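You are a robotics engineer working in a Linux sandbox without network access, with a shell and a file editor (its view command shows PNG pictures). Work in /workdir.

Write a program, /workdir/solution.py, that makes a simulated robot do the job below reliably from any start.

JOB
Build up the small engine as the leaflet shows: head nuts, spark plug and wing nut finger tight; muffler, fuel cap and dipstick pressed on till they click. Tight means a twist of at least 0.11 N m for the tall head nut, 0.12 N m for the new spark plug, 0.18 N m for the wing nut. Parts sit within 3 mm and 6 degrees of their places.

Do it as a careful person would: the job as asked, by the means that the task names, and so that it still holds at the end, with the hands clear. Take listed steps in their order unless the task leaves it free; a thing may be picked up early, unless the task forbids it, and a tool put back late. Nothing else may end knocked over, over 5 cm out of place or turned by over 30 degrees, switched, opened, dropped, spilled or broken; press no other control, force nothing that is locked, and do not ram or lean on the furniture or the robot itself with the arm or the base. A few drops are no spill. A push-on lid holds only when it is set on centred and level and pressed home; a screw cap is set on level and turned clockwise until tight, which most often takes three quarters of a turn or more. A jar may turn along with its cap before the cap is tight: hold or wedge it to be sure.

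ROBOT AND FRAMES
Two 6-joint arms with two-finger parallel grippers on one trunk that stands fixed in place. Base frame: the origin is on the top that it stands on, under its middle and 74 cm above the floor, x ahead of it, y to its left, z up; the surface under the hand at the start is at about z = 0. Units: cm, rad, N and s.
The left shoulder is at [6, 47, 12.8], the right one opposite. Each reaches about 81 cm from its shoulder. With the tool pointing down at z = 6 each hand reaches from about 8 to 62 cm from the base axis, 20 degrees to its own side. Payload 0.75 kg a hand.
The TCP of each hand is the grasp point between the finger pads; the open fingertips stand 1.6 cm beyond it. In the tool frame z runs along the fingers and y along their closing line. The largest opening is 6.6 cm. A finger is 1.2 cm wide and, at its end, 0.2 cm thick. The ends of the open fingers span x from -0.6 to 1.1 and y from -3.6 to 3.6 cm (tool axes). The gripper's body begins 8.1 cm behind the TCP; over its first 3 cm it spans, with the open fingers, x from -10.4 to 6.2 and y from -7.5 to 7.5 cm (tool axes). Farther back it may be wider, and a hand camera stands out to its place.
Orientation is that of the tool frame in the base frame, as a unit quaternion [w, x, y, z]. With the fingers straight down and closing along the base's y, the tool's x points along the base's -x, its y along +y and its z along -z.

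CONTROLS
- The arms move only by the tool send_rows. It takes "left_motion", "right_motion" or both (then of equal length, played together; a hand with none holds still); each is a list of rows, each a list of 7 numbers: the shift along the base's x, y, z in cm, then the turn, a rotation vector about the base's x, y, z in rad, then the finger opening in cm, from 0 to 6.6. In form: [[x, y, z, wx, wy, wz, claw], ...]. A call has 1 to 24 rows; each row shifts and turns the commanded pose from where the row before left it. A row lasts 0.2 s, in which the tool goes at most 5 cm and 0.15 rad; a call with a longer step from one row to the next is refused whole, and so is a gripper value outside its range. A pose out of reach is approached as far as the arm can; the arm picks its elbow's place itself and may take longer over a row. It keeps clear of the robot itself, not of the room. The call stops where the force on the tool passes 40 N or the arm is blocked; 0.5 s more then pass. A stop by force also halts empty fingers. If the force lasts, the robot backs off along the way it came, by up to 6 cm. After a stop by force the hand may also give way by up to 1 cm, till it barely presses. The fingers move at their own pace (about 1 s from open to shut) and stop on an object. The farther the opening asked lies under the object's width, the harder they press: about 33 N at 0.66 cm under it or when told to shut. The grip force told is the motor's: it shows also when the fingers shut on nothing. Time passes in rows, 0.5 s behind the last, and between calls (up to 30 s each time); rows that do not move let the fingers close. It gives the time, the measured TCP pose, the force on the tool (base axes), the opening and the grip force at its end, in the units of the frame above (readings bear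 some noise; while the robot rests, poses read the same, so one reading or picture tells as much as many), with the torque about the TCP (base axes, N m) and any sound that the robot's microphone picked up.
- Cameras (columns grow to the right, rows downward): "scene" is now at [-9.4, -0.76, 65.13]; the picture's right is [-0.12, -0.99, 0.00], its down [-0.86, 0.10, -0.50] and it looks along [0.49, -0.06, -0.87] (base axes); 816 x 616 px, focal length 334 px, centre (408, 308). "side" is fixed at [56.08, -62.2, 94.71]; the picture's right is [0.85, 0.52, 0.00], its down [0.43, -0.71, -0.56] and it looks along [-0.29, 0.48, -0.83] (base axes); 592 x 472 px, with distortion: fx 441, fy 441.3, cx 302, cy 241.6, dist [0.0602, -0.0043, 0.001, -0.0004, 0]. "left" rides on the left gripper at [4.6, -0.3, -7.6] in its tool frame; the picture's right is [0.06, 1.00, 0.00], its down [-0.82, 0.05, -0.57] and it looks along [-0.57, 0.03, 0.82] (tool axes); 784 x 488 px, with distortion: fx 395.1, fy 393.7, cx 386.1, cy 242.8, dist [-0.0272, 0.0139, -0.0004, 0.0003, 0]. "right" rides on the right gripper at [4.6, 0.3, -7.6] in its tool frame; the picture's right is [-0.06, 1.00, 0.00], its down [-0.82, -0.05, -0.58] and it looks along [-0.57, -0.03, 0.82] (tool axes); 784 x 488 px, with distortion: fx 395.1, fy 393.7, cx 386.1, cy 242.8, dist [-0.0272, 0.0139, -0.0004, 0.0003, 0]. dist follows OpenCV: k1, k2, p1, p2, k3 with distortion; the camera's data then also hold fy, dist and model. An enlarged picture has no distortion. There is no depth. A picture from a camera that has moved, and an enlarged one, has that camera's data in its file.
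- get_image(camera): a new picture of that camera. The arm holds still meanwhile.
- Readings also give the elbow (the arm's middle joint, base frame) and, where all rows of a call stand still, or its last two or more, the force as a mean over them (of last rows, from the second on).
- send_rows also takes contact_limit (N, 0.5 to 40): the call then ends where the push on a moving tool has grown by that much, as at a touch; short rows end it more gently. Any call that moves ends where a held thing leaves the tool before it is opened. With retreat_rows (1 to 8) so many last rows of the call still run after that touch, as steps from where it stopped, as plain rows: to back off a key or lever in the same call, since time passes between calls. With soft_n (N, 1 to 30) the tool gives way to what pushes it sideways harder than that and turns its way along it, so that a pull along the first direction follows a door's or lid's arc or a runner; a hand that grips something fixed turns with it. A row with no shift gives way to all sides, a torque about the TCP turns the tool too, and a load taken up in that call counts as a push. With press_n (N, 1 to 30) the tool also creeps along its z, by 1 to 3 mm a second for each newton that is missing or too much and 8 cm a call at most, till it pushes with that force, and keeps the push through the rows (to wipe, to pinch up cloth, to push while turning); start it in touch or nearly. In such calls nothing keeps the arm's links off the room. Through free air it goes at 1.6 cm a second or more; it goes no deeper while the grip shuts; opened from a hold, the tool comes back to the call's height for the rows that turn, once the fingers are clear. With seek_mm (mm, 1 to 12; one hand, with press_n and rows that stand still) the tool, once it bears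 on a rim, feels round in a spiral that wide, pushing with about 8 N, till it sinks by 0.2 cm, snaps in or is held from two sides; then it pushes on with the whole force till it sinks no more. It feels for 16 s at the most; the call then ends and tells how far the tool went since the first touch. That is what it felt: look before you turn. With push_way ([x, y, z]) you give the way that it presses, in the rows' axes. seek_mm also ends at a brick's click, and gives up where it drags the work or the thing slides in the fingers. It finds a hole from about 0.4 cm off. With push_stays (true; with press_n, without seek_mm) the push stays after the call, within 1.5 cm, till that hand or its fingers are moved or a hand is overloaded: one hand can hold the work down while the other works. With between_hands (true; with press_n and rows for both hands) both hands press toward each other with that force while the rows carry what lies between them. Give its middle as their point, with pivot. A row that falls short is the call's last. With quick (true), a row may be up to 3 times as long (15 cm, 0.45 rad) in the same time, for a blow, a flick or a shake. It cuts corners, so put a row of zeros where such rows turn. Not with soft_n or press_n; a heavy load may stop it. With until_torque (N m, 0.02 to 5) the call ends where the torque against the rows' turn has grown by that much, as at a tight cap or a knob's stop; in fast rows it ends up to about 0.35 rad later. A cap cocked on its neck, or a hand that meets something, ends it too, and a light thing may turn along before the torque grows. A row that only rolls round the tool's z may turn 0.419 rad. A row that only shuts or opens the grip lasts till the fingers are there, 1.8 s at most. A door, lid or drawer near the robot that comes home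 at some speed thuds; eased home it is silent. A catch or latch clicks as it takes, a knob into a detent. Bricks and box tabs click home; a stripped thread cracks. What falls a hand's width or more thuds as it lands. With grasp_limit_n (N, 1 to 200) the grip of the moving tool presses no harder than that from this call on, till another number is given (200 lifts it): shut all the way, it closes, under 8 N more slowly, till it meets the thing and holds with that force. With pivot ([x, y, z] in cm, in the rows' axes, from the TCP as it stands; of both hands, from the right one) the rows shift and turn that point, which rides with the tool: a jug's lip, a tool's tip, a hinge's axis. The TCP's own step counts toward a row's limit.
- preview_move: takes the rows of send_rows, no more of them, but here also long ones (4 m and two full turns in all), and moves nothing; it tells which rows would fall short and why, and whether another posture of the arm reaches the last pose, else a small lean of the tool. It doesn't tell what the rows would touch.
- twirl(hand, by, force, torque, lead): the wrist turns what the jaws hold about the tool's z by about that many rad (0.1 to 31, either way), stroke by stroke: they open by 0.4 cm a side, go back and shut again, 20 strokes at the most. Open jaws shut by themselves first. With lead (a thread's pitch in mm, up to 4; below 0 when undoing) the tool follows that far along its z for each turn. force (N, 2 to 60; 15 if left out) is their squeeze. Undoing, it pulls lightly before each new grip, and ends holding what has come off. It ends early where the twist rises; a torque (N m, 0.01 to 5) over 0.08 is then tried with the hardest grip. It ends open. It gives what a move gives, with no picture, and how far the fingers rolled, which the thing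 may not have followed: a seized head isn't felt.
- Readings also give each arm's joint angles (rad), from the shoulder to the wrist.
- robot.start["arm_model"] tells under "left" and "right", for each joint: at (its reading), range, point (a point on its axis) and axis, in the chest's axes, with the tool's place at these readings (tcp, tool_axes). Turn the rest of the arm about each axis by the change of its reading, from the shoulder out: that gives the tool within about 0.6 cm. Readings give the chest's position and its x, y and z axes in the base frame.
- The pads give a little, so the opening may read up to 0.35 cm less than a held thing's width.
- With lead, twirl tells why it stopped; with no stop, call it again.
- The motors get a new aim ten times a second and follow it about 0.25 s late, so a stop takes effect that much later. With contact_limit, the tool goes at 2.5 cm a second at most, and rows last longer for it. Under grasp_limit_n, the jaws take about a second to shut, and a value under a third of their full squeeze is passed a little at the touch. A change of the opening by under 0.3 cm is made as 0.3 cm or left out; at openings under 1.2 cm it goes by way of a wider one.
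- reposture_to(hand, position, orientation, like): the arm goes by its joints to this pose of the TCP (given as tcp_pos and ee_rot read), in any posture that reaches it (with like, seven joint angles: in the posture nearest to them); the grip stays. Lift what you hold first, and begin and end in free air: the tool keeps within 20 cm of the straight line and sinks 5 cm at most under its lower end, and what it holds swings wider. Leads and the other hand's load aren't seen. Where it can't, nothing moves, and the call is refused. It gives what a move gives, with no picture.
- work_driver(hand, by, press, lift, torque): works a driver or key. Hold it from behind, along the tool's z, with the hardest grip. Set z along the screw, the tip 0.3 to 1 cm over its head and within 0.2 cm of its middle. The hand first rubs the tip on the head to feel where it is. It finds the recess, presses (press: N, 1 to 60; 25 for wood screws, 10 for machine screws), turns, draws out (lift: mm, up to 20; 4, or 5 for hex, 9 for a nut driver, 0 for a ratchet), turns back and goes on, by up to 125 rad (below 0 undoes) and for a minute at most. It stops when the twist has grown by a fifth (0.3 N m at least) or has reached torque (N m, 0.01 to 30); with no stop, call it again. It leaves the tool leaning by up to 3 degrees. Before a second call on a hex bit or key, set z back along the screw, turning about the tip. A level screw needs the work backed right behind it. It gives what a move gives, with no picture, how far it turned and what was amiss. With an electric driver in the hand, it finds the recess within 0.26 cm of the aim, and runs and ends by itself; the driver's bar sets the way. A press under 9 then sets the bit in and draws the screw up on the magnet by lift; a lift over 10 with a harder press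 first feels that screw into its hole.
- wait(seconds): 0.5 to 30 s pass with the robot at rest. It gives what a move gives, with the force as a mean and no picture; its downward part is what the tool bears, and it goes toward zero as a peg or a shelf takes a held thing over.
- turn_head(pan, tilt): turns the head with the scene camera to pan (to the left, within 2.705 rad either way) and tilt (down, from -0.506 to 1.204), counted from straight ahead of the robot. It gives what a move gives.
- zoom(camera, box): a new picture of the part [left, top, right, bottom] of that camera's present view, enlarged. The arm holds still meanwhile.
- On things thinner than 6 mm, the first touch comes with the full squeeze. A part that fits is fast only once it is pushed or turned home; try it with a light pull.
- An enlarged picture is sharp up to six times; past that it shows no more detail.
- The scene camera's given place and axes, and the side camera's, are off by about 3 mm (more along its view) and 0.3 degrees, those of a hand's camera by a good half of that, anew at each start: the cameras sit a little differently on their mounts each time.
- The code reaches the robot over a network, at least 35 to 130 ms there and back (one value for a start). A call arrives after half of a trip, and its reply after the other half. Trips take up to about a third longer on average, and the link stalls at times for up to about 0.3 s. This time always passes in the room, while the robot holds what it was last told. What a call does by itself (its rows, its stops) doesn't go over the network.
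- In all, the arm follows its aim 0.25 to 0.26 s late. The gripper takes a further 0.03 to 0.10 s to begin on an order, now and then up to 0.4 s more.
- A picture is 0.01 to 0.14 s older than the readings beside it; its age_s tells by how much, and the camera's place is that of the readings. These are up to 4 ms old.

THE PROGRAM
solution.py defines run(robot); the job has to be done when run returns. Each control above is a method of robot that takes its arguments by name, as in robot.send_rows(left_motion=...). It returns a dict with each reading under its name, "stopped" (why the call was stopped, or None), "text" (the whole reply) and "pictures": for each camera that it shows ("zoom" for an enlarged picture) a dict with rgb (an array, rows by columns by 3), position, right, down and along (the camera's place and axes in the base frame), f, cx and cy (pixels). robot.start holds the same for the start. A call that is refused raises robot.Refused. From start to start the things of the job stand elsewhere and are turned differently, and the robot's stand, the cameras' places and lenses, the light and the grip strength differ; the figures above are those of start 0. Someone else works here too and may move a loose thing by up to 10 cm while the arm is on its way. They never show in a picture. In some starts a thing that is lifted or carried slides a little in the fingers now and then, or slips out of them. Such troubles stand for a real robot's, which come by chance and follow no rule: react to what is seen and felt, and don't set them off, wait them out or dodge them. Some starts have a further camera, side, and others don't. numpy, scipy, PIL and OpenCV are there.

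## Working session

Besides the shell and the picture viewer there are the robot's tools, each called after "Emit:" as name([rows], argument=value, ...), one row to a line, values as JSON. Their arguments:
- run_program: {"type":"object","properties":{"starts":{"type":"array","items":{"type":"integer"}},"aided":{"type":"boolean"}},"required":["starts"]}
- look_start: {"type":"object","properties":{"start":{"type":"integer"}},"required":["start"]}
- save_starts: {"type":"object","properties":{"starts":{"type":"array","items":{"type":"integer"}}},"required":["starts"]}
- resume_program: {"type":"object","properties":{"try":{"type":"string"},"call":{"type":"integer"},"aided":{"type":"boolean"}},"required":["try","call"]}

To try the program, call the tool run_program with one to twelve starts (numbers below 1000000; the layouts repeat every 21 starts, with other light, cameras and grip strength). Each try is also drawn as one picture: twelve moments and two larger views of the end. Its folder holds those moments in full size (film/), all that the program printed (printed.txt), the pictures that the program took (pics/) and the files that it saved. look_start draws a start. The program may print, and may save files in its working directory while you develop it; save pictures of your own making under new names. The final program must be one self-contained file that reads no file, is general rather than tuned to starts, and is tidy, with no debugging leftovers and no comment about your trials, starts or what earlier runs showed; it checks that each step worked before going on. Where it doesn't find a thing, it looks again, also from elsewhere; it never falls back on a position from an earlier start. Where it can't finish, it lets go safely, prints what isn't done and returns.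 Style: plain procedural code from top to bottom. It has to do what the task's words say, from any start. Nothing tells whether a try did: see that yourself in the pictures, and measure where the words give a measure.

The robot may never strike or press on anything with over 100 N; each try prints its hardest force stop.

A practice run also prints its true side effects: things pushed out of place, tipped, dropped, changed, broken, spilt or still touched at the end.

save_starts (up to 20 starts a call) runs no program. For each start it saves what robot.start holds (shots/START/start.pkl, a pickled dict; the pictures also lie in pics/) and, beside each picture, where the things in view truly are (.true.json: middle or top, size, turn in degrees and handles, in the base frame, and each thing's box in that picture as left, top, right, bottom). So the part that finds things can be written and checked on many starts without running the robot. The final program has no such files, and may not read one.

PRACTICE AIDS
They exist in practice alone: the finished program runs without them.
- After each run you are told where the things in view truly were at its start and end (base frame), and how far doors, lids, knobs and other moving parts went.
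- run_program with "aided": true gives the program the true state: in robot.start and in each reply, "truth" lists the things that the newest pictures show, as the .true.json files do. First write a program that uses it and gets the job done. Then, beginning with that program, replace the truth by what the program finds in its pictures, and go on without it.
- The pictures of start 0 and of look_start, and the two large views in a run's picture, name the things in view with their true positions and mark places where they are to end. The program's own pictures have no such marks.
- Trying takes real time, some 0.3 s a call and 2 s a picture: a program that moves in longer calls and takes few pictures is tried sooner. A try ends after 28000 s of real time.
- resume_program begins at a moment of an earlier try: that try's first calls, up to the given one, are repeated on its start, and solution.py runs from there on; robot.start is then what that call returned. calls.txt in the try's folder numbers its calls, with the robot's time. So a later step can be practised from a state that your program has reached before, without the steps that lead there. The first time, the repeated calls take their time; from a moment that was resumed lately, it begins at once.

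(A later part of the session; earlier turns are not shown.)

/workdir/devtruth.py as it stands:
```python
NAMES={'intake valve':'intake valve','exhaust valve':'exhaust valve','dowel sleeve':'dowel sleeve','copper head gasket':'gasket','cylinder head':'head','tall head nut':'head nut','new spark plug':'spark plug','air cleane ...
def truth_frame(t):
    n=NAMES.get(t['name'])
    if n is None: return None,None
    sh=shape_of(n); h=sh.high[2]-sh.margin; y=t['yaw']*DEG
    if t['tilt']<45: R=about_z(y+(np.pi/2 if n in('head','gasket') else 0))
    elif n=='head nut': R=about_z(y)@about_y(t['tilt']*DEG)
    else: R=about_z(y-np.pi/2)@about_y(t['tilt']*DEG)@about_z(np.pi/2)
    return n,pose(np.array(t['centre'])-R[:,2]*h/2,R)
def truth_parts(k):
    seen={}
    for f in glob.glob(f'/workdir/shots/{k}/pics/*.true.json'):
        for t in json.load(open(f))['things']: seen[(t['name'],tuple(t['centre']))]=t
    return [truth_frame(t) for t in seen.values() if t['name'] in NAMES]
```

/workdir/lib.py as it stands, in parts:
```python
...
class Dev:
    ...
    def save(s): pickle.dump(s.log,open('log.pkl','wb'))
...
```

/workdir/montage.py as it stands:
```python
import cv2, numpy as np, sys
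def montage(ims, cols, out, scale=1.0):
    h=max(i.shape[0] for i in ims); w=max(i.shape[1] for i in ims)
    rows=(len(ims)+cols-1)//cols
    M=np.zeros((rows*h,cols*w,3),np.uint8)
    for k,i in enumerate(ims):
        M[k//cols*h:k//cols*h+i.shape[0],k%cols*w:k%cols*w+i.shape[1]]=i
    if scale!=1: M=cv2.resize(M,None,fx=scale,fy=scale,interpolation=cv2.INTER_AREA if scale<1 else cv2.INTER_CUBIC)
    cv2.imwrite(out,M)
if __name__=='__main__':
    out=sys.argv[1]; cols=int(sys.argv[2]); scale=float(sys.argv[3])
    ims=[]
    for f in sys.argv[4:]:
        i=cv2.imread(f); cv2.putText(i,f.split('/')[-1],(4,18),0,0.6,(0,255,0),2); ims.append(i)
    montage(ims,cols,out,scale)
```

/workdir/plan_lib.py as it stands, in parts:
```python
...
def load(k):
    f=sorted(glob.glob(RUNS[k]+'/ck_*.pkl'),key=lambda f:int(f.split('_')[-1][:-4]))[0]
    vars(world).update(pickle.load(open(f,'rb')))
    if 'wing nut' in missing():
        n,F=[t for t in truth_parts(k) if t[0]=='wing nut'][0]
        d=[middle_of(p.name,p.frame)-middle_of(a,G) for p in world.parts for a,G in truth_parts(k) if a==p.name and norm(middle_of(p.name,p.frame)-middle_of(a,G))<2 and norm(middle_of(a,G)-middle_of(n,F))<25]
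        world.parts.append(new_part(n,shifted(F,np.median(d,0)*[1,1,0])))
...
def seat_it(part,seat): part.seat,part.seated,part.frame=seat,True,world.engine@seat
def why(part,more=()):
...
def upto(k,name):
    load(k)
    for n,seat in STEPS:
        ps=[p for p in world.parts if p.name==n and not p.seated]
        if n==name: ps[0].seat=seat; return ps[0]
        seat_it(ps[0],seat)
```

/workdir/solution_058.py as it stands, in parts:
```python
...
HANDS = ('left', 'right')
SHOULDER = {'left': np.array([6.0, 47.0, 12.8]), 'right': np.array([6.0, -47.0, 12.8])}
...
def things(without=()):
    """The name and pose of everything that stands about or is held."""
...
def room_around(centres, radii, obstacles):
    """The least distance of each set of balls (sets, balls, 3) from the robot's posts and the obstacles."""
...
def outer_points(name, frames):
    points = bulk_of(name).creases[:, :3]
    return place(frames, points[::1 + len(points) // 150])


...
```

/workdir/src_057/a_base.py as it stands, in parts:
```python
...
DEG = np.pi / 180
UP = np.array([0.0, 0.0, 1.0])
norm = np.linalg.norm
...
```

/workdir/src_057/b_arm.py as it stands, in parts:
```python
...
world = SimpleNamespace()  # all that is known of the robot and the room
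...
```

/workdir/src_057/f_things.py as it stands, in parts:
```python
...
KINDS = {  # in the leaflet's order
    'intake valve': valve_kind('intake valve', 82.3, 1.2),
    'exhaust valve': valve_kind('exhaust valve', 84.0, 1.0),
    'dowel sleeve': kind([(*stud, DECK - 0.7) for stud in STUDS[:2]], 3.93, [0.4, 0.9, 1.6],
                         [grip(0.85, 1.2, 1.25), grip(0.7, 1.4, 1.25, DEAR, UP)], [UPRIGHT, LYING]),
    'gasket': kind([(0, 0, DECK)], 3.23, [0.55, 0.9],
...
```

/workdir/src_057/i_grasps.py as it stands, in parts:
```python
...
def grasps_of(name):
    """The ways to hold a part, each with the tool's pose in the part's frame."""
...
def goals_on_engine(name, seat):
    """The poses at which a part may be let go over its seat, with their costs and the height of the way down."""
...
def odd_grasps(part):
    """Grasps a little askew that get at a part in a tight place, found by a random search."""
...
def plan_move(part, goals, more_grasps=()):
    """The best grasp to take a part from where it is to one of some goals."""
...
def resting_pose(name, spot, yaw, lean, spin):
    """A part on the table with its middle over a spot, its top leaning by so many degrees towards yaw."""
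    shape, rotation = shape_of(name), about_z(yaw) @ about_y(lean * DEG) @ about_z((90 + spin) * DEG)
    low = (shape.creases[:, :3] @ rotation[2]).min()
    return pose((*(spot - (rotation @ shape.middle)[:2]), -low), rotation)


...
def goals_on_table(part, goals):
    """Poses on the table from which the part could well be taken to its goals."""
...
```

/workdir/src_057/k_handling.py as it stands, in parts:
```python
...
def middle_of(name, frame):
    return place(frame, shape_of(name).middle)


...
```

```bash
cd /workdir && cat > t_far.py <<'E'
from plan_lib import *
import time
part=upto(4,'head nut')
nuts=[p for p in world.parts if p.name=='head nut']
seats=KINDS['head nut'].seats
for p in nuts: print(middle_of(p.name,p.frame).round(1), (p.frame[:3,2]).round(2))
print({k:v[:3,3].round(1) for k,v in world.furniture.items()}, world.engine[:3,3])
part=min(nuts,key=lambda p:norm(middle_of(p.name,p.frame)[:2]-(47.3,-2)))
for p,s in zip([p for p in nuts if p is not part],seats): seat_it(p,s)
part.seat=seats[3]
for yaw in (-96,84,-6,174):
    part.frame=resting_pose('head nut',np.array([58.1,-1.0]),yaw*DEG,97,0)
    goals=goals_on_engine(part.name,part.seat)
    t=time.time(); plan=plan_move(part,goals); table=goals_on_table(part,goals); odd=odd_grasps(part); first=plan_move(part,table,odd)
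    print(yaw,plan.cost,first.cost,len(odd),round(time.time()-t,1))
    why(part,odd)
E
python3 t_far.py
```

```text
[ 11.  -17.2   0.9] [ 0.29  0.95 -0.11]
[13.9 -5.1  0.9] [ 0.03 -0.99 -0.12]
[47.6 -2.7  0.9] [-0.37 -0.92 -0.11]
[47.   6.1  0.9] [ 0.7   0.7  -0.12]
{'leaflet': array([ 51.8, -25.7,   0.1]), 'stand': array([36.6, 31.9, -0. ]), 'rack': array([ 46. , -22.2,  -0. ])} [32.29  7.12 -0.04]
-96 inf inf 9 4.2
      left 10 reachable; room -6.45 cost 1.93 stage 1 tilt 45 grip [0.  0.  1.4] base True [-0.88  0.99  0.8   0.65  0.78 -0.94] ('engine', 'forearm', np.float64(-2.91)) ('head', 'forearm', np.float64(-2.66)) ('gasket', 'forearm', np.float64(-0.61)) ('head nut', 'forearm', np.float64(-3.23))
      left 10 reachable; room -6.5 cost 3.12 stage 2 tilt 46 grip [0.  0.  1.4] base True [-0.88  1.13  0.57  0.65  0.9  -0.73] ('engine', 'forearm', np.float64(-2.15)) ('leaflet', np.float64(-0.36), [-1.9, -4.0, -3.2]) ('head', 'forearm', np.float64(-3.25)) ('gasket', 'forearm', np.float64(-2.06)) ('head nut', 'forearm', np.float64(-2.71))
      left 10 reachable; room -6.57 cost 2.21 stage 2 tilt 46 grip [0.  0.  1.4] base True [-0.87  1.07  0.69  0.64  0.79 -1.09] ('engine', 'forearm', np.float64(-2.58)) ('leaflet', np.float64(0.02), [-2.0, -4.2, -3.7]) ('head', 'forearm', np.float64(-3.29)) ('gasket', 'forearm', np.float64(-1.65)) ('head nut', 'forearm', np.float64(-3.2))
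      right 29 reachable; room -0.89 cost 2.38 stage 2 tilt 45 grip [0.  0.  1.4] base True [ 0.89  1.1   0.64 -0.73  0.96  1.34] ('engine', np.float64(-0.02), [2.9, -2.4, -21.0]) ('engine', 'forearm', np.float64(-0.36)) ('leaflet', np.float64(-0.89), [-2.0, -4.2, -3.7])
      right 29 reachable; room -0.89 cost 2.38 stage 2 tilt 45 grip [0.  0.  1.4] base True [ 0.89  1.1   0.64 -0.73  0.96  1.34] ('engine', np.float64(-0.02), [2.9, -2.4, -21.0]) ('engine', 'forearm', np.float64(-0.36)) ('leaflet', np.float64(-0.89), [-2.0, -4.2, -3.7])
      right 29 reachable; room -0.89 cost 2.38 stage 2 tilt 45 grip [0.  0.  1.4] base True [ 0.89  1.1   0.64 -0.73  0.96  1.34] ('engine', np.float64(-0.02), [2.9, -2.4, -21.0]) ('engine', 'forearm', np.float64(-0.36)) ('leaflet', np.float64(-0.89), [-2.0, -4.2, -3.7])
84 3.3099726358254316 3.3088733983503475 12 3.6
      left 21 reachable; room 3.0 cost 2.45 stage 0 tilt 47 grip [0.  0.  1.9] base True [-0.53  0.93  0.84 -0.76  0.92  1.56]
      left 21 reachable; room 3.0 cost 2.32 stage 0 tilt 54 grip [0.  0.  1.9] base True [-0.49  0.95  0.91 -0.98  0.91  1.76]
      left 21 reachable; room 2.77 cost 1.27 stage 3 tilt 44 grip [0.  0.  1.9] base True [-0.63  1.05  0.7  -0.56  0.8  -2.06]
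      right 17 reachable; room -0.9 cost 2.48 stage 0 tilt 45 grip [0.  0.  1.4] base True [ 0.94  0.92  0.87 -0.75  0.98 -2.12] ('engine', np.float64(-0.9), [-6.6, 0.0, -14.2])
      right 17 reachable; room -0.96 cost 1.73 stage 1 tilt 45 grip [0.  0.  1.4] base True [ 0.9   0.99  0.83 -0.76  0.89 -2.  ] ('engine', np.float64(-0.96), [-3.6, -0.8, -19.0]) ('engine', 'forearm', np.float64(-0.14)) ('leaflet', np.float64(-0.25), [1.2, 3.7, -2.5])
      right 17 reachable; room -0.97 cost 1.89 stage 1 tilt 46 grip [0.  0.  1.4] base True [ 0.9   1.    0.8  -0.76  0.91 -2.05] ('engine', np.float64(-0.97), [-3.6, -0.8, -19.0]) ('engine', 'forearm', np.float64(-0.19)) ('leaflet', np.float64(-0.19), [1.2, 3.7, -2.5])
-6 inf 5.463380323083333 9 3.4
      left 12 reachable; room 1.15 cost 1.62 stage 2 tilt 41 grip [0.  0.  1.9] base True [-0.78  1.03  0.74  0.24  0.68 -0.52]
      left 12 reachable; room 1.12 cost 1.66 stage 2 tilt 41 grip [0.  0.  1.9] base True [-0.79  1.03  0.74  0.24  0.68 -0.49]
      left 12 reachable; room 1.1 cost 1.66 stage 2 tilt 42 grip [0.  0.  1.9] base True [-0.79  1.02  0.76  0.28  0.66 -0.53]
      right 22 reachable; room -0.6 cost 1.24 stage 2 tilt 45 grip [0.  0.  1.9] base True [ 0.88  1.13  0.58 -0.7   1.    1.15] ('engine', 'forearm', np.float64(-0.17)) ('leaflet', np.float64(-0.6), [-2.3, -3.8, -4.6])
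      right 22 reachable; room -0.61 cost 1.37 stage 2 tilt 42 grip [0.  0.  1.9] base True [ 0.87  1.14  0.54 -0.63  1.02  1.05] ('leaflet', np.float64(-0.61), [-2.3, -3.8, -4.6])
      right 22 reachable; room -0.65 cost 1.57 stage 2 tilt 41 grip [0.  0.  1.9] base True [ 0.86  1.16  0.49 -0.59  1.05  1.  ] ('leaflet', np.float64(-0.65), [-0.7, -3.8, -4.4])
174 inf 4.595171799814844 12 3.5
      left 14 reachable; room 2.48 cost 2.46 stage 3 tilt 48 grip [0.  0.  1.4] base True [-0.6   1.07  0.7  -0.72  0.8   1.07]
      left 14 reachable; room 2.47 cost 2.47 stage 3 tilt 51 grip [0.  0.  1.4] base True [-0.6   1.06  0.74 -0.8   0.77  1.13]
      left 14 reachable; room 2.47 cost 2.47 stage 3 tilt 50 grip [0.  0.  1.4] base True [-0.6   1.06  0.73 -0.78  0.77  1.11]
      right 30 reachable; room -0.11 cost 2.07 stage 2 tilt 42 grip [0.  0.  1.9] base True [ 0.89  1.14  0.54 -0.65  1.05  1.  ] ('engine', 'forearm', np.float64(0.02)) ('leaflet', np.float64(-0.11), [-2.3, -3.8, -4.6])
      right 30 reachable; room -0.14 cost 2.45 stage 2 tilt 41 grip [0.  0.  1.9] base True [ 0.89  1.16  0.49 -0.63  1.08  0.93] ('engine', 'forearm', np.float64(0.25)) ('leaflet', np.float64(-0.14), [1.8, -3.5, -3.2])
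      right 30 reachable; room -0.16 cost 2.17 stage 2 tilt 41 grip [0.  0.  1.9] base True [ 0.88  1.15  0.51 -0.62  1.07  0.97] ('leaflet', np.float64(-0.16), [-2.3, -3.8, -4.6])
```

```bash
cd /workdir && cat > t_far2.py <<'E'
from plan_lib import *
load(4)
for name in KINDS:
    for hold in KINDS[name].grips:
        ls=[round(np.degrees(np.arctan2(g.tool[:3,2]@np.cross(hold.closing,UP) if hold.closing is not UP else g.tool[0,2],-g.tool[2,2]))) for g in grasps_of(name) if g.at is hold.at]
        print(name,hold.at,hold.width,hold.cost,len(ls),sorted(set(ls)))
E
python3 t_far2.py | cut -c1-250; grep -n "def nut\|head nut" src/f_things.py | head; sed -n '/^def grip/,/^KINDS/p' src/f_things.py; cat src/d_robot_shape.py | sed -n 1,60p
```

```text
intake valve [0.  0.  3.7] 0.58 0.0 37 [-180, -172, -165, -157, -150, -142, -135, -128, -120, -113, -105, -97, -90, -82, -75, -67, -60, -52, -45, 45, 53, 60, 68, 75, 83, 90, 98, 105, 113, 120, 128, 135, 142, 150, 158, 165, 172]
intake valve [0.  0.  4.8] 0.58 0.8 33 [-180, -172, -165, -157, -150, -142, -135, -128, -120, -113, -105, -97, -90, -82, -75, -67, -60, 60, 68, 75, 83, 90, 98, 105, 113, 120, 128, 135, 142, 150, 158, 165, 172]
intake valve [0.  0.  1.8] 0.58 1.0 41 [-180, -172, -165, -157, -150, -142, -135, -128, -120, -113, -105, -97, -90, -82, -75, -67, -60, -52, -45, -38, -30, 30, 38, 45, 53, 60, 68, 75, 83, 90, 98, 105, 113, 120, 128, 135, 142, 150, 158, 165, 172]
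intake valve [0.   0.   6.85] 2.4 1.0 48 [-180, -172, -165, -157, -150, -142, -135, -128, -120, -113, -105, -97, -90, -82, -75, -67, -60, -52, -45, -38, -30, -22, -15, -7, 0, 7, 15, 23, 30, 38, 45, 53, 60, 68, 75, 83, 90, 98, 105, 113, 120, 128, 135,
exhaust valve [0.  0.  3.7] 0.58 0.0 39 [-180, -172, -165, -157, -150, -142, -135, -128, -120, -113, -105, -97, -90, -82, -75, -67, -60, -52, -45, -38, 38, 45, 53, 60, 68, 75, 83, 90, 98, 105, 113, 120, 128, 135, 142, 150, 158, 165, 172]
exhaust valve [0.  0.  4.8] 0.58 0.8 35 [-180, -172, -165, -157, -150, -142, -135, -128, -120, -113, -105, -97, -90, -82, -75, -67, -60, -52, 53, 60, 68, 75, 83, 90, 98, 105, 113, 120, 128, 135, 142, 150, 158, 165, 172]
exhaust valve [0.  0.  1.8] 0.58 1.0 41 [-180, -172, -165, -157, -150, -142, -135, -128, -120, -113, -105, -97, -90, -82, -75, -67, -60, -52, -45, -38, -30, 30, 38, 45, 53, 60, 68, 75, 83, 90, 98, 105, 113, 120, 128, 135, 142, 150, 158, 165, 172]
exhaust valve [0.   0.   6.85] 2.0 1.0 48 [-180, -172, -165, -157, -150, -142, -135, -128, -120, -113, -105, -97, -90, -82, -75, -67, -60, -52, -45, -38, -30, -22, -15, -7, 0, 7, 15, 23, 30, 38, 45, 53, 60, 68, 75, 83, 90, 98, 105, 113, 120, 128, 135
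dowel sleeve [0.   0.   0.85] 1.2 0.0 48 [-180, -172, -165, -157, -150, -142, -135, -128, -120, -113, -105, -97, -90, -82, -75, -67, -60, -52, -45, -38, -30, -22, -15, -7, 0, 7, 15, 23, 30, 38, 45, 53, 60, 68, 75, 83, 90, 98, 105, 113, 120, 128, 135,
dowel sleeve [0.  0.  0.7] 1.4 1.0 8 [-104, -90, -63, 63, 90, 104]
gasket [ 0.   -4.25  0.1 ] 1.9 0.0 68 [-180, -172, -165, -158, -157, -150, -142, -135, -128, -120, -60, -53, -52, -45, -38, -30, -23, -22, -15, -7, 0, 7, 15, 22, 23, 30, 38, 45, 52, 53, 60, 120, 128, 135, 142, 150, 157, 158, 165, 172, 180]
gasket [0.   4.42 0.1 ] 1.55 0.9 42 [-180, -172, -165, -158, -157, -150, -142, -135, -128, -38, -30, -23, -22, -15, -7, 0, 7, 15, 22, 23, 30, 38, 128, 135, 142, 150, 157, 158, 165, 172, 180]
gasket [-3.2 -0.2  0.1] 3.0 0 71 [-180, -172, -165, -158, -157, -150, -142, -135, -128, -120, -113, -60, -53, -52, -45, -38, -30, -23, -22, -15, -7, 0, 7, 15, 22, 23, 30, 38, 45, 52, 53, 60, 113, 120, 128, 135, 142, 150, 157, 158, 165, 172, 180]
gasket [ 3.2 -0.2  0.1] 3.0 0 71 [-180, -172, -165, -158, -157, -150, -142, -135, -128, -120, -113, -60, -53, -52, -45, -38, -30, -23, -22, -15, -7, 0, 7, 15, 22, 23, 30, 38, 45, 52, 53, 60, 113, 120, 128, 135, 142, 150, 157, 158, 165, 172, 180]
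head [ 0.   -0.08  2.75] 4.94 0.0 34 [-67, -60, -53, -52, -45, -38, -30, -23, -22, -15, -7, 0, 7, 15, 22, 23, 30, 38, 45, 52, 53, 60, 67]
head nut [0.  0.  1.9] 1.73 0.0 48 [-180, -172, -165, -157, -150, -142, -135, -128, -120, -113, -105, -97, -90, -82, -75, -67, -60, -52, -45, -38, -30, -22, -15, -7, 0, 7, 15, 23, 30, 38, 45, 53, 60, 68, 75, 83, 90, 98, 105, 113, 120, 128, 135, 142, 
head nut [0.  0.  1.4] 2.8 1.0 8 [-104, -90, -63, 63, 90, 104]
spark plug [0.  0.  2.1] 2.3 0.0 48 [-180, -172, -165, -157, -150, -142, -135, -128, -120, -113, -105, -97, -90, -82, -75, -67, -60, -52, -45, -38, -30, -22, -15, -7, 0, 7, 15, 23, 30, 38, 45, 53, 60, 68, 75, 83, 90, 98, 105, 113, 120, 128, 135, 142,
spark plug [0. 0. 4.] 1.22 1.0 32 [-120, -113, -105, -97, -90, -82, -75, -67, -60, -52, -45, -38, -30, -22, -15, -7, 0, 7, 15, 23, 30, 38, 45, 53, 60, 68, 75, 83, 90, 98, 105, 113]
pan [0.  0.  0.8] 5.8 0.0 48 [-180, -172, -165, -157, -150, -142, -135, -128, -120, -113, -105, -97, -90, -82, -75, -67, -60, -52, -45, -38, -30, -22, -15, -7, 0, 7, 15, 23, 30, 38, 45, 53, 60, 68, 75, 83, 90, 98, 105, 113, 120, 128, 135, 142, 150, 1
element [0.  0.  3.2] 5.1 0.0 48 [-180, -172, -165, -157, -150, -142, -135, -128, -120, -113, -105, -97, -90, -82, -75, -67, -60, -52, -45, -38, -30, -22, -15, -7, 0, 7, 15, 23, 30, 38, 45, 53, 60, 68, 75, 83, 90, 98, 105, 113, 120, 128, 135, 142, 15
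lid [0.   0.   0.65] 5.8 0.0 48 [-180, -172, -165, -157, -150, -142, -135, -128, -120, -113, -105, -97, -90, -82, -75, -67, -60, -52, -45, -38, -30, -22, -15, -7, 0, 7, 15, 23, 30, 38, 45, 53, 60, 68, 75, 83, 90, 98, 105, 113, 120, 128, 135, 142, 150
wing nut [0.   0.   1.25] 3.54 0 48 [-180, -172, -165, -157, -150, -142, -135, -128, -120, -113, -105, -97, -90, -82, -75, -67, -60, -52, -45, -38, -30, -22, -15, -7, 0, 7, 15, 23, 30, 38, 45, 53, 60, 68, 75, 83, 90, 98, 105, 113, 120, 128, 135, 142,
wing nut [0.   0.45 0.46] 0.92 1.0 18 [-104, -90, 90, 104]
wing nut [1.27 0.   1.55] 0.9 1.5 34 [-82, -75, -67, -60, -52, -45, -38, -30, -23, -22, -15, -7, 0, 7, 15, 22, 23, 30, 38, 45, 52, 60, 67, 75, 82]
strainer [0.  0.  3.1] 3.4 0.0 48 [-180, -172, -165, -157, -150, -142, -135, -128, -120, -113, -105, -97, -90, -82, -75, -67, -60, -52, -45, -38, -30, -22, -15, -7, 0, 7, 15, 23, 30, 38, 45, 53, 60, 68, 75, 83, 90, 98, 105, 113, 120, 128, 135, 142, 1
strainer [0.  0.  0.8] 2.66 1.0 37 [-180, -172, -165, -157, -150, -142, -135, -128, -120, -113, -105, -97, -90, -82, -75, -67, -60, -52, -45, 45, 53, 60, 68, 75, 83, 90, 98, 105, 113, 120, 128, 135, 142, 150, 158, 165, 172]
fuel cap [0.  0.  1.1] 4.7 0.0 48 [-180, -172, -165, -157, -150, -142, -135, -128, -120, -113, -105, -97, -90, -82, -75, -67, -60, -52, -45, -38, -30, -22, -15, -7, 0, 7, 15, 23, 30, 38, 45, 53, 60, 68, 75, 83, 90, 98, 105, 113, 120, 128, 135, 142, 1
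dipstick [0.  0.  8.8] 2.3 0.0 48 [-180, -172, -165, -157, -150, -142, -135, -128, -120, -113, -105, -97, -90, -82, -75, -67, -60, -52, -45, -38, -30, -22, -15, -7, 0, 7, 15, 23, 30, 38, 45, 53, 60, 68, 75, 83, 90, 98, 105, 113, 120, 128, 135, 142, 1
dipstick [0.  0.  7.2] 1.16 1.0 17 [-180, -172, -165, -157, -150, -142, -135, 105, 113, 120, 128, 135, 142, 150, 158, 165, 172]
dipstick [0. 0. 4.] 0.38 1.5 39 [-180, -172, -165, -157, -150, -142, -135, -128, -120, -113, -105, -97, -90, -82, -75, -67, -60, -52, -45, -38, 38, 45, 53, 60, 68, 75, 83, 90, 98, 105, 113, 120, 128, 135, 142, 150, 158, 165, 172]
muffler [0.  0.  3.7] 4.18 0.0 48 [-180, -172, -165, -157, -150, -142, -135, -128, -120, -113, -105, -97, -90, -82, -75, -67, -60, -52, -45, -38, -30, -22, -15, -7, 0, 7, 15, 23, 30, 38, 45, 53, 60, 68, 75, 83, 90, 98, 105, 113, 120, 128, 135, 142, 1
muffler [0.  0.  5.7] 4.18 0.1 48 [-180, -172, -165, -157, -150, -142, -135, -128, -120, -113, -105, -97, -90, -82, -75, -67, -60, -52, -45, -38, -30, -22, -15, -7, 0, 7, 15, 23, 30, 38, 45, 53, 60, 68, 75, 83, 90, 98, 105, 113, 120, 128, 135, 142, 1
84:    'head nut': [rod(1.05, 0, 0.25), prism(polygon(0.866, 6), 0.1, 2.8), rod(0.43, -1, 4, hollow=True, edges=False),
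167:    'head nut': kind([(*stud, HEAD_FOOT + BOSS) for stud in STUDS], 1.03, [0.45],
192:    'head': (-0.47, 0), 'head nut': (-1.0, 0), 'spark plug': (-0.2, 0), 'pan': (-1.05, 0), 'element': (-0.7, 0.65),
def grip(at, width, depth, cost=0.0, closing=(0, 1, 0), sink=0.0):
    """A place on a part (or a height on its axis) that is held so far beyond the TCP.

    Dear grips only serve to shift the part. In a narrow gap, the fingers sink further once they are nearly shut.
    """
    return SimpleNamespace(at=np.array(at if np.ndim(at) else UP * at, float), width=width, depth=depth, cost=cost,
                           closing=closing, sink=sink)


def thread(pitch, twist, hold, shut=0.0, play=0.0):
    """A thread's pitch, the twist (N m) to which it is tightened, and the grip for turning.

    Fingers that push against wings only shut so far, and have some play before they meet them.
    """
    return SimpleNamespace(pitch=pitch, twist=twist, hold=hold, shut=shut, play=play)


DEAR, CROSSWISE = 1.0, (1, 0, 0)
UPRIGHT, LYING, UPSIDE_DOWN = (0, 0), (90, 0), (180, 0)


def valve_kind(name, lean, radius):
    grips = [grip(3.7, 0.58, 1.25), grip(4.8, 0.58, 1.25, 0.8), grip(1.8, 0.58, 1.25, DEAR), grip(6.85, 2 * radius, 1.2, DEAR)]
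    return kind([(*SEATS[name][:2], DECK - 7)], 6.0, [4.9, 3.9], grips, [(lean, 0)], [UPSIDE_DOWN], spread=2 * radius, top=7.0)


KINDS = {  # in the leaflet's order
# ---------------------------------------------------------------- the hand's shape (tool frame)

TIP = 1.6
FINGER_SECTIONS = [  # z, x from, x to, inner y, outer y, when shut
    (1.65, -0.55, 1.0, 0.0, 0.2), (-0.2, -1.0, 1.1, 0.05, 0.95), (-3.7, -2.0, 1.95, 0.4, 2.35),
    (-4.6, -2.3, 2.75, 0.45, 2.5), (-5.8, -2.6, 2.75, 0.45, 2.55), (-8.2, -2.0, 2.0, 0.45, 2.55)]
HAND_BLOCKS = [  # rail, motor, camera, bracket
    list(product((-2.0, 2.0), (-7.5, 7.5), (-8.0, -11.2))),
    list(product((-3.6, 2.9), (-2.4, 2.4), (-9.2, -21.0))),
    [(x, y, z) for x, z in ((5.0, -7.2), (6.2, -8.7), (4.8, -9.7), (2.0, -9.3), (2.0, -8.4)) for y in (-1.3, 1.3)],
    [(x, y, z) for x, z in ((-9.6, -9.9), (-10.6, -12.6), (-6.6, -14.2), (-3.4, -13.4), (-3.4, -11.4))
     for y in (-2.8, 2.8)]]


def hand_pieces(opening):
    """The corners of the convex pieces that the hand is made of."""
    rings = [[(x, y + opening / 2, z) for x in (x0, x1) for y in (y0, y1)] for z, x0, x1, y0, y1 in FINGER_SECTIONS]
    finger = [np.vstack(rings[:2]), np.vstack(rings[1:3]), np.vstack(rings[2:])]
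    return [piece * [1, side, 1] for piece in finger for side in (-1, 1)] + [np.array(b) for b in HAND_BLOCKS]


def hull_planes(corners, margin):
    return np.unique(ConvexHull(corners).equations.round(6), axis=0) - [0, 0, 0, margin]


def skin(corners, pitch):
    """Points all over a convex piece."""
    points = [corners]
    for triangle in corners[ConvexHull(corners).simplices]:
        count = int(np.ceil(norm(triangle - np.roll(triangle, 1, 0), axis=1).max() / pitch))
        points.append([(i, j, count - i - j) for i in range(count + 1) for j in range(count + 1 - i)] @ triangle / count)
    points = np.vstack(points)
    return np.vstack([corners, points[np.unique(np.round(points / pitch), axis=0, return_index=True)[1]]])


@lru_cache(None)
def shut_hand():
    """Balls (x, y, z, radius) that cover the shut hand, and the side to which each moves as it opens."""
    balls = []
    for piece, pitch, side in zip(hand_pieces(0), np.repeat([0.35, 0.6, 1.0, 2.2, 2.2], 2), [-1, 1] * 3 + [0] * 4):
        points = skin(piece, pitch)
        radii = np.interp(-points[:, 2], [0.5, 4], [0, 0.45]) if side else np.ones(len(points))
        balls.append(np.c_[points, radii, np.full(len(points), side)])
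    return np.vstack(balls)


def hand_balls(opening):
    balls = shut_hand()
    return balls[:, :4] + np.outer(balls[:, 4], [0, opening / 2, 0, 0])


def link_corners(start, end, half):
    """A box round one of the arm's links."""
    return place(along(end - start, start), list(product((-half, half), (-half, half), (-half, norm(end - start) + half))))


POSTS = [((0, 0), 2.6, 70), ((0, 0), 5.5, 5)] + \
    [(SHOULDER[hand][:2], half, top) for hand in HANDS for half, top in ((10.15, 0.85), (6.6, 17))]  # octagons
POST_CORNERS = [np.array([(*corner, z) for corner in polygon(1.083 * half + 0.3, 8, at, np.pi / 8) for z in (0, top)])
                for at, half, top in POSTS]
```

```bash
cd /workdir && cat t_fallplan.py; nproc; grep -h "trouble" runs/05[348]_start*/printed.txt runs/055_start*/printed.txt | sort | uniq -c | sort -rn; grep -n "def stage_job" -A45 dev.py | head -80
```

```text
from plan_lib import *
for k in map(int,sys.argv[1:]):
  for name,lean in (('strainer',180),('strainer',82),('spark plug',97),('dipstick',83),('gasket',0),('muffler',180)):
    part=upto(k,name); m=middle_of(name,part.frame); 
    if name in RACK_FEET or name=='gasket': m=m+(-10,0,0); world.parts=[p for p in world.parts if p is part or p.seated or norm(p.frame[:2,3]-m[:2])>9]
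    part.frame=resting_pose(name,m[:2],1.0+k,lean,0); t=time.time()
    goals=goals_on_engine(name,part.seat); plan=plan_move(part,goals); table=goals_on_table(part,goals); first=plan_move(part,table,odd_grasps(part))
    print(k,name,lean,m[:2].round(),f'direct {plan.cost:.1f} via {first.cost:.1f} ({time.time()-t:.0f}s)',*((first.hand,first.grasp.at,'pick tilt',round(180-tilt(first.pick)/DEG),'put',round(180-tilt(first.put)/DEG),'to',round(tilt(table.frames[first.goal])/DEG)) if first.cost<1e9 else ()),flush=True)
2
     26 trouble: the arm was held up
      7 trouble: the dipstick is not to be found
      6 trouble: the dowel sleeve is not where it was
      5 trouble: the head nut is not where it was
      4 trouble: the head nut cannot be taken
      3 trouble: the intake valve is not where it was
      3 trouble: the fingers do not get down to the head
      2 trouble: the wing nut is not in the hand
      2 trouble: the head is not where it was
      2 trouble: the fingers do not get down to the head nut
      2 trouble: the element is not where it was
      1 trouble: the spark plug is not where it was
      1 trouble: the spark plug does not get tight
      1 trouble: the intake valve cannot be taken
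      1 trouble: the head nut sits askew in the fingers
      1 trouble: the head nut is not in the hand
      1 trouble: the head is not in the hand
      1 trouble: the fingers do not get down to the dowel sleeve
      1 trouble: the dowel sleeve sits askew in the fingers
      1 trouble: the dowel sleeve cannot be taken
      1 trouble: the dipstick is not on its place
```

```bash
cd /workdir && rm -f v/a.png; python3 - <<'E'
from PIL import Image, ImageDraw
import glob
ks=[315,322,326,329,335,316,317,318,320]
W=Image.new('RGB',(3*520,3*420))
for i,k in enumerate(ks):
    f=sorted(glob.glob(f'runs/058_start{k}/film/*.png'))[-1]
    im=Image.open(f); 
    cx={335:420,316:410,320:435}.get(k,385); cy={335:275}.get(k,262)
    im=im.crop((cx-78,cy-68,cx+78,cy+58)).resize((520,420),Image.LANCZOS)
    ImageDraw.Draw(im).text((4,4),str(k),fill='yellow')
    W.paste(im,(i%3*520,i//3*420))
W.save('v/a.png')
E
```

```text
(no output)
```

View /workdir/v/a.png

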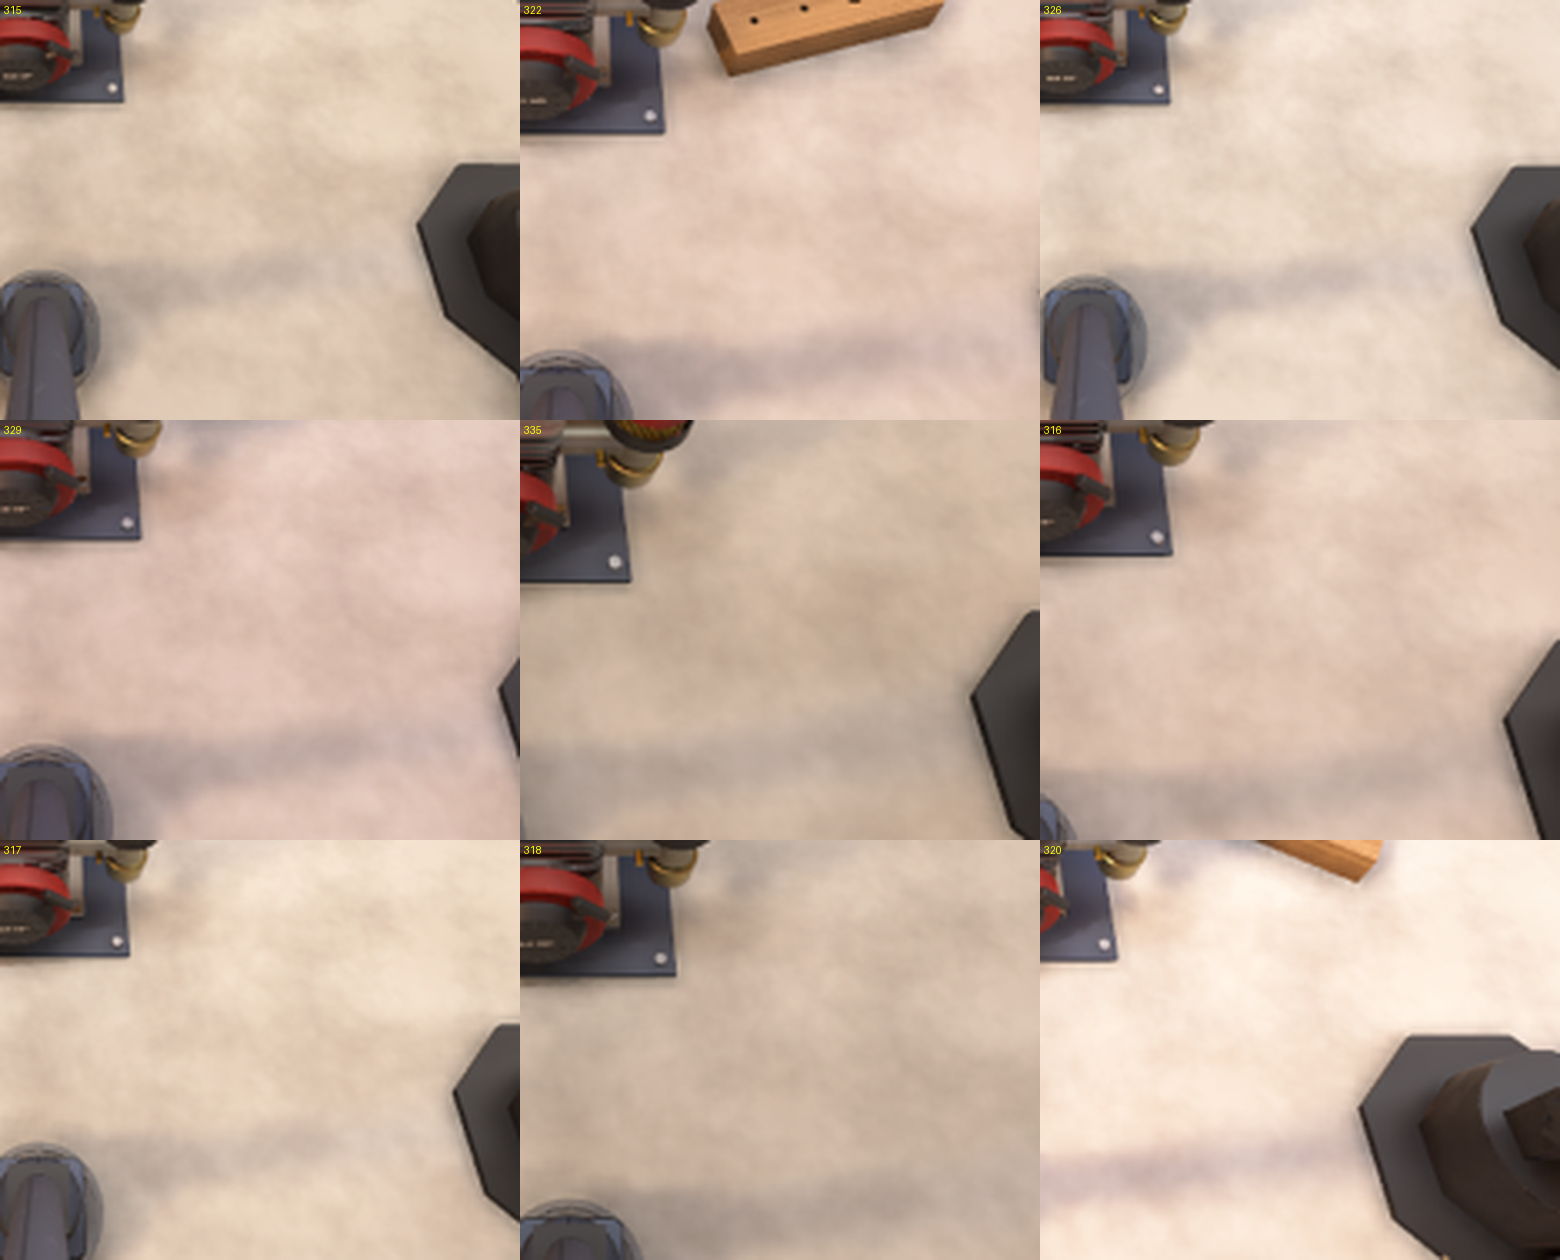

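```bash
cd /workdir && rm -f v/a.png; cat > ends.py <<'E'
from PIL import Image, ImageDraw
import glob,sys,numpy as np
from scipy import ndimage as N
ds=[d for a in sys.argv[1:] for d in sorted(glob.glob(f'runs/{a}*'))]
C=4; W=Image.new('RGB',(C*400,((len(ds)-1)//C+1)*400))
for i,d in enumerate(ds):
    im=Image.open(sorted(glob.glob(d+'/film/*.png'))[-1]).convert('RGB'); a=np.array(im).astype(int)
    h,w=a.shape[:2]
    m=(a[...,0]>1.9*a[...,1])&(a[...,0]>1.9*a[...,2])&(a[...,0]>70); m[:int(.38*h)]=0; m[int(.6*h):]=0; m[:,:int(.38*w)]=0; m[:,int(.6*w):]=0
    L,n=N.label(N.binary_dilation(m,iterations=2)); k=1+np.argmax(N.sum(m,L,range(1,n+1))); cy,cx=N.center_of_mass(L==k)
    im=im.crop((int(cx-62),int(cy-98),int(cx+62),int(cy+26))).resize((400,400),Image.LANCZOS)
    ImageDraw.Draw(im).text((4,4),d[5:],fill='blue'); W.paste(im,(i%C*400,i//C*400))
W.save('v/a.png')
E
python3 ends.py 058
```

```text
(no output)
```

View /workdir/v/a.png

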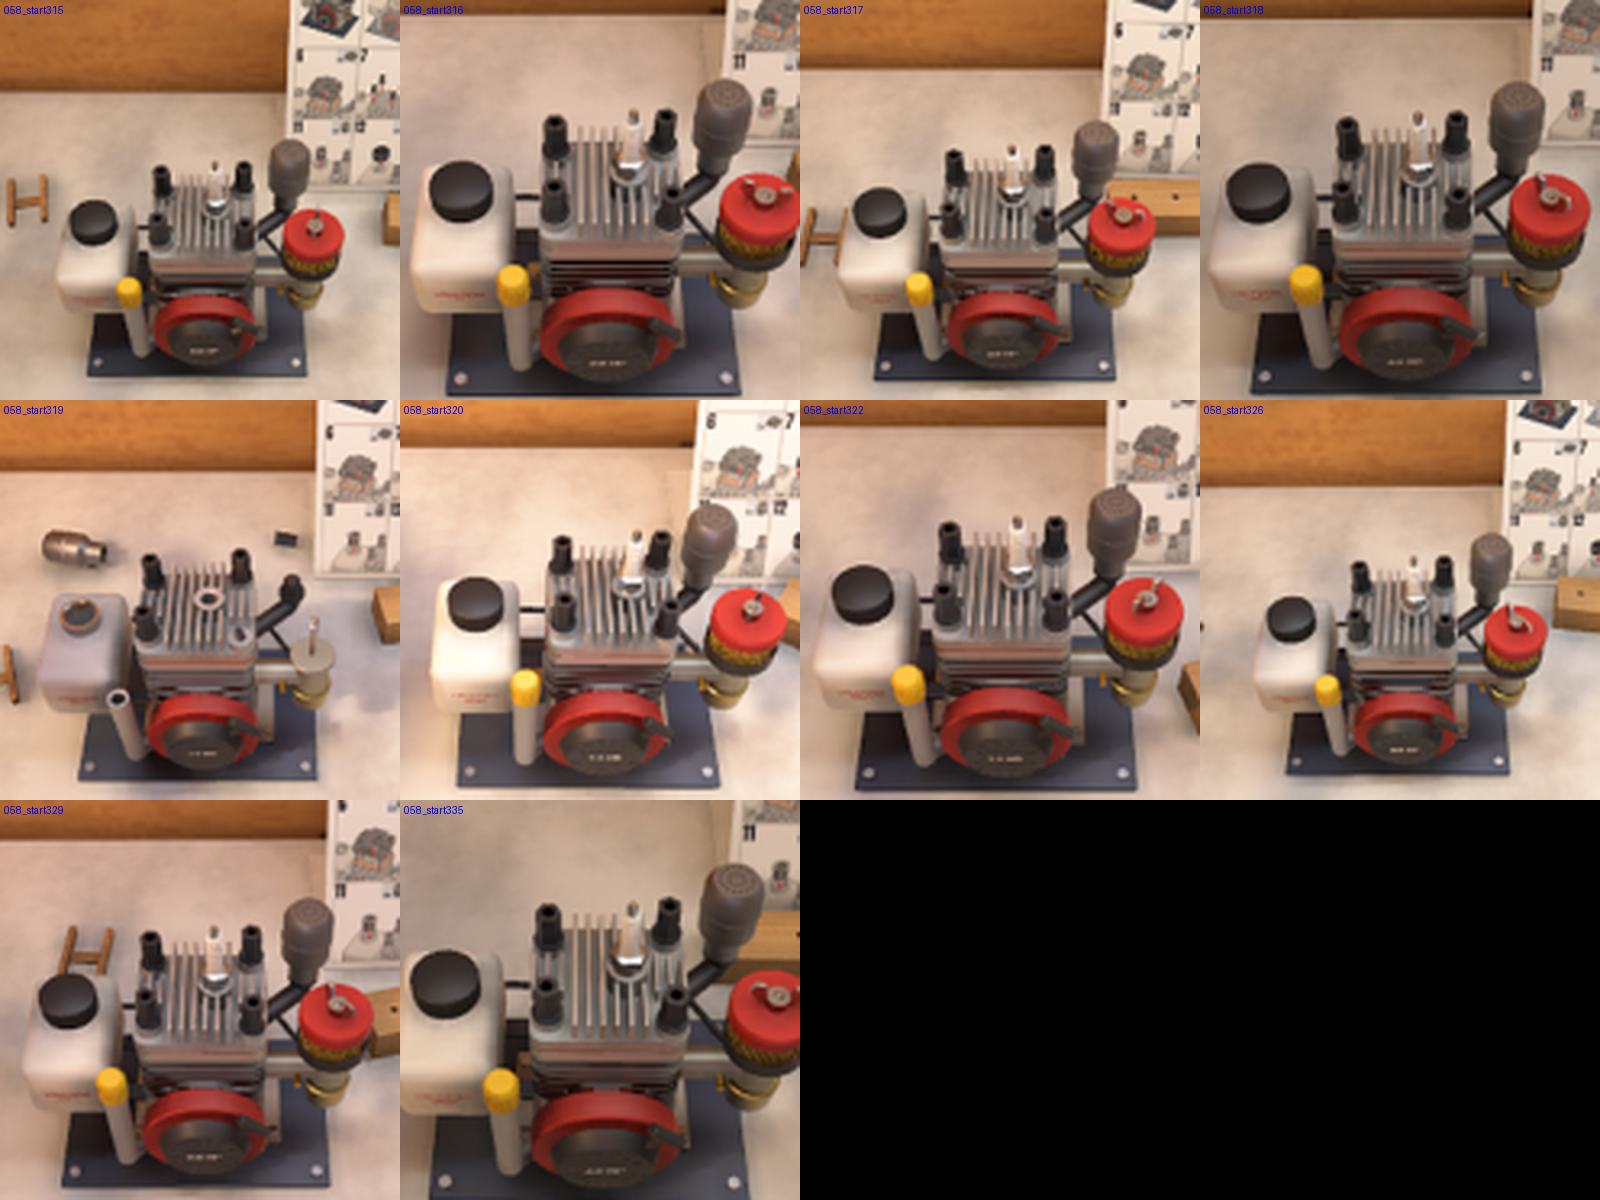

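```bash
cd /workdir; cat > t_mc.py <<'E'
from plan_lib import *
import pickle
seed=int(sys.argv[1]); rng=np.random.default_rng(seed); out=[]; t0=time.time()
names=['intake valve','dowel sleeve','dowel sleeve','head nut','head nut','head nut','spark plug','pan','element','lid','wing nut','strainer','fuel cap','dipstick','muffler']
while time.time()-t0<480:
    k=int(rng.integers(21)); name=names[rng.integers(len(names))]
    try: part=upto(k,name)
    except Exception as e: continue
    a=middle_of(name,part.frame)[:2]; b=(world.engine@part.seat)[:2,3]
    for _ in range(50):
        spot=a+(b-a)*rng.random()+rng.normal(0,7,2)
        poses=KINDS[name].poses; lean,spin=poses[rng.integers(len(poses))]
        if rng.random()<.7 and any(l%180 for l,_ in poses): lean,spin=[p for p in poses if p[0]%180][0]
        F=resting_pose(name,spot,rng.random()*6.28,lean,spin)
        if room_around(outer_points(name,F[None]),0.0,things([part]))[0]>0.05 and (spot>world.table[0]).all() and (spot<world.table[1]).all(): break
    part.frame=F
    goals=goals_on_engine(name,part.seat); plan=plan_move(part,goals); first=None
    if not np.isfinite(plan.cost):
        first=plan_move(part,goals_on_table(part,goals),odd_grasps(part)).cost
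    ok=np.isfinite(plan.cost) or np.isfinite(first)
    room=room_around(outer_points(name,F[None]),0.0,things([part]))[0]
    out.append((k,name,F,ok))
    if not ok: print(k,name,lean,spot.round(),'rel',(spot-world.engine[:2,3]).round(),'reach',round(min(norm(spot-SHOULDER[h][:2]) for h in HANDS)),'room',round(room,1),flush=True)
print(len(out),sum(o[3] for o in out)); pickle.dump(out,open(f'mc{seed}.pkl','wb'))
E
export OMP_NUM_THREADS=1 OPENBLAS_NUM_THREADS=1; python3 t_mc.py 1 > mc1.txt 2>&1 & python3 t_mc.py 2 > mc2.txt 2>&1; wait; cat mc1.txt mc2.txt
```

```text
3 dowel sleeve 90 [47. 14.] rel [15. 12.] reach 53 room 0.3
9 dowel sleeve 90 [29. 21.] rel [-2. 19.] reach 35 room 1.0
6 head nut 180 [15. -1.] rel [-12.  -4.] reach 47 room 2.1
3 element 90 [46. -2.] rel [14. -4.] reach 60 room 2.7
17 dowel sleeve 90 [24. 24.] rel [-8. 21.] reach 30 room 0.2
10 wing nut 180 [ 34. -29.] rel [  3. -22.] reach 33 room 2.4
13 head nut 97 [43. -8.] rel [ 11. -10.] reach 54 room 0.2
206 199
1 wing nut 90 [ 33. -17.] rel [  1. -15.] reach 40 room 1.5
2 element 90 [20. -6.] rel [-12.  -9.] reach 43 room 0.7
13 dowel sleeve 90 [38. 26.] rel [ 6. 23.] reach 38 room 0.1
10 dowel sleeve 90 [32.  8.] rel [ 1. 15.] reach 47 room 0.8
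5 element 90 [ 29. -21.] rel [ -3. -13.] reach 35 room 0.2
15 head nut 180 [ 44. -12.] rel [ 12. -10.] reach 51 room 2.4
17 element 90 [ 27. -14.] rel [ -5. -16.] reach 39 room 2.2
210 203
```

```bash
cd /workdir && cat src/a_base.py | sed -n 1,101p | grep -n "^def \|^[A-Z]" ; sed -n '/^def pose/,/^def inverse/p;/^def shifted/,/^def turned/p;/^def backed/,+3p;/^def polygon/,+4p' src/a_base.py; cat src/j_start.py | sed -n 1,55p
```

```text
3:Every thing is described by a few simple solids. Their edges are fitted to the pictures, which tells
5:The same solids serve to choose grasps and paths that touch nothing else. Units: cm, rad, N.
18:DEG = np.pi / 180
19:UP = np.array([0.0, 0.0, 1.0])
25:def turn(vector):
29:def turn_vector(rotation):
33:def about_x(angle):
37:def about_y(angle):
41:def about_z(angle):
45:def pose(place=(0, 0, 0), rotation=np.eye(3)):
51:def inverse(frame):
56:def place(frame, points):
62:def shifted(frame, shift):
66:def backed(tool, distance):
70:def turned(frame, vector, pivot):
75:def difference(start, end):
80:def unit(vectors):
84:def wrapped(angle, period=2 * np.pi):
88:def heading(vector):
92:def tilt(frame):
96:def along(direction, origin=(0, 0, 0)):
def pose(place=(0, 0, 0), rotation=np.eye(3)):
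    result = np.zeros(np.broadcast_shapes(np.shape(place)[:-1], np.shape(rotation)[:-2]) + (4, 4))
    result[..., :3, :3], result[..., :3, 3], result[..., 3, 3] = rotation, place, 1
    return result


def inverse(frame):
def shifted(frame, shift):
    return pose(frame[..., :3, 3] + shift, frame[..., :3, :3])


def backed(tool, distance):
def backed(tool, distance):
    return tool @ pose(-UP * distance)
    return tool @ pose(-UP * distance)




def turned(frame, vector, pivot):


# ---------------------------------------------------------------- getting to know the engine and the arms

def begin(robot):
    world.robot, world.reading, world.clicked = robot, robot.start, False
    world.errors, world.sightings = np.zeros(len(ERROR_SPREADS)), []
    world.furniture, world.parts, world.ruled_out, world.tried, world.lifted = {}, [], [], [], set()
    world.lenses = {hand: make_view(robot.start['pictures'][hand]) for hand in HANDS}
    world.arms = {hand: SimpleNamespace(aim=None, bias=np.zeros(6), opening=6.6,
                                        mount=inverse(read_tool(hand)) @ world.lenses[hand].frame)
                  for hand in HANDS}
    world.engine = pose((30, 0, 0))
    for hand in HANDS:
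        retake(hand)


def find_engine():
    for hand in HANDS:
        park(hand)
    for pan in (0.0, 0.25, -0.25):
        ask('turn_head', pan=pan, tilt=0.98)
        view = world.lenses['scene'] = look('scene')
        starts = [pose((32, 40 * pan, 0), about_z(yaw)) for yaw in np.arange(-24, 25, 8) * DEG]
        result = search(shape_of('engine'), starts, [view], freedom((32, 40 * pan, 10), [6, 6, 0.2], [0.003, 0.003, 0.1]), 14, 5, 1200)
        if result.score > 0.4:
            world.errors[:4] = *result.frame[:2, 3], 0, heading(result.frame[:3, 0])
            world.engine = engine_pose(world.errors)
            if sight_engine(look('scene', place(world.engine, UP * 12), 15), 1.0) is not None:
                return
    raise Trouble('the engine is not to be seen')


def viewing_pose(hand, point, distance, swing, lean, roll):
    """The tool's pose that shows a point above the fingertips; swing and roll count from the arm's own side."""
    side = heading(point - SHOULDER[hand])
    rotation = about_z(side + swing) @ about_y(np.pi - lean) @ about_z(roll)
    return pose(point, rotation) @ pose((1.5 + 0.12 * distance, 0, -distance))


def calibrate_arm(hand):
    """Looks at the engine from several sides, which shows how far the arm's readings are off."""
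    park(other(hand))
    side, sighted = 1 if hand == 'left' else -1, 0
    for distance, swing, lean, roll in ((14, 0, 30, 0), (11, 45, 35, -20), (9, 0, 12, 75), (9, -40, 45, 20), (9, 0, 15, -70),
                                        (12, 20, 55, 0), (16, -20, 25, 30)):
        joints = backward(hand, viewing_pose(hand, place(world.engine, UP * DECK), distance,
                                             *np.array([swing * side, lean, roll * side]) * DEG))
        if sighted < 5 and in_range(joints):
            travel(hand, joints)
            sighted += sight_engine(look(hand), (6, 3, 1.5, 1, 0.8)[sighted]) is not None
    if sighted < 3:
        raise Trouble(f'the {hand} hand does not see the engine')
    park(hand, watching=True)
    sight_engine(look(hand, place(world.engine, UP * DECK), 12), 1.5)
```

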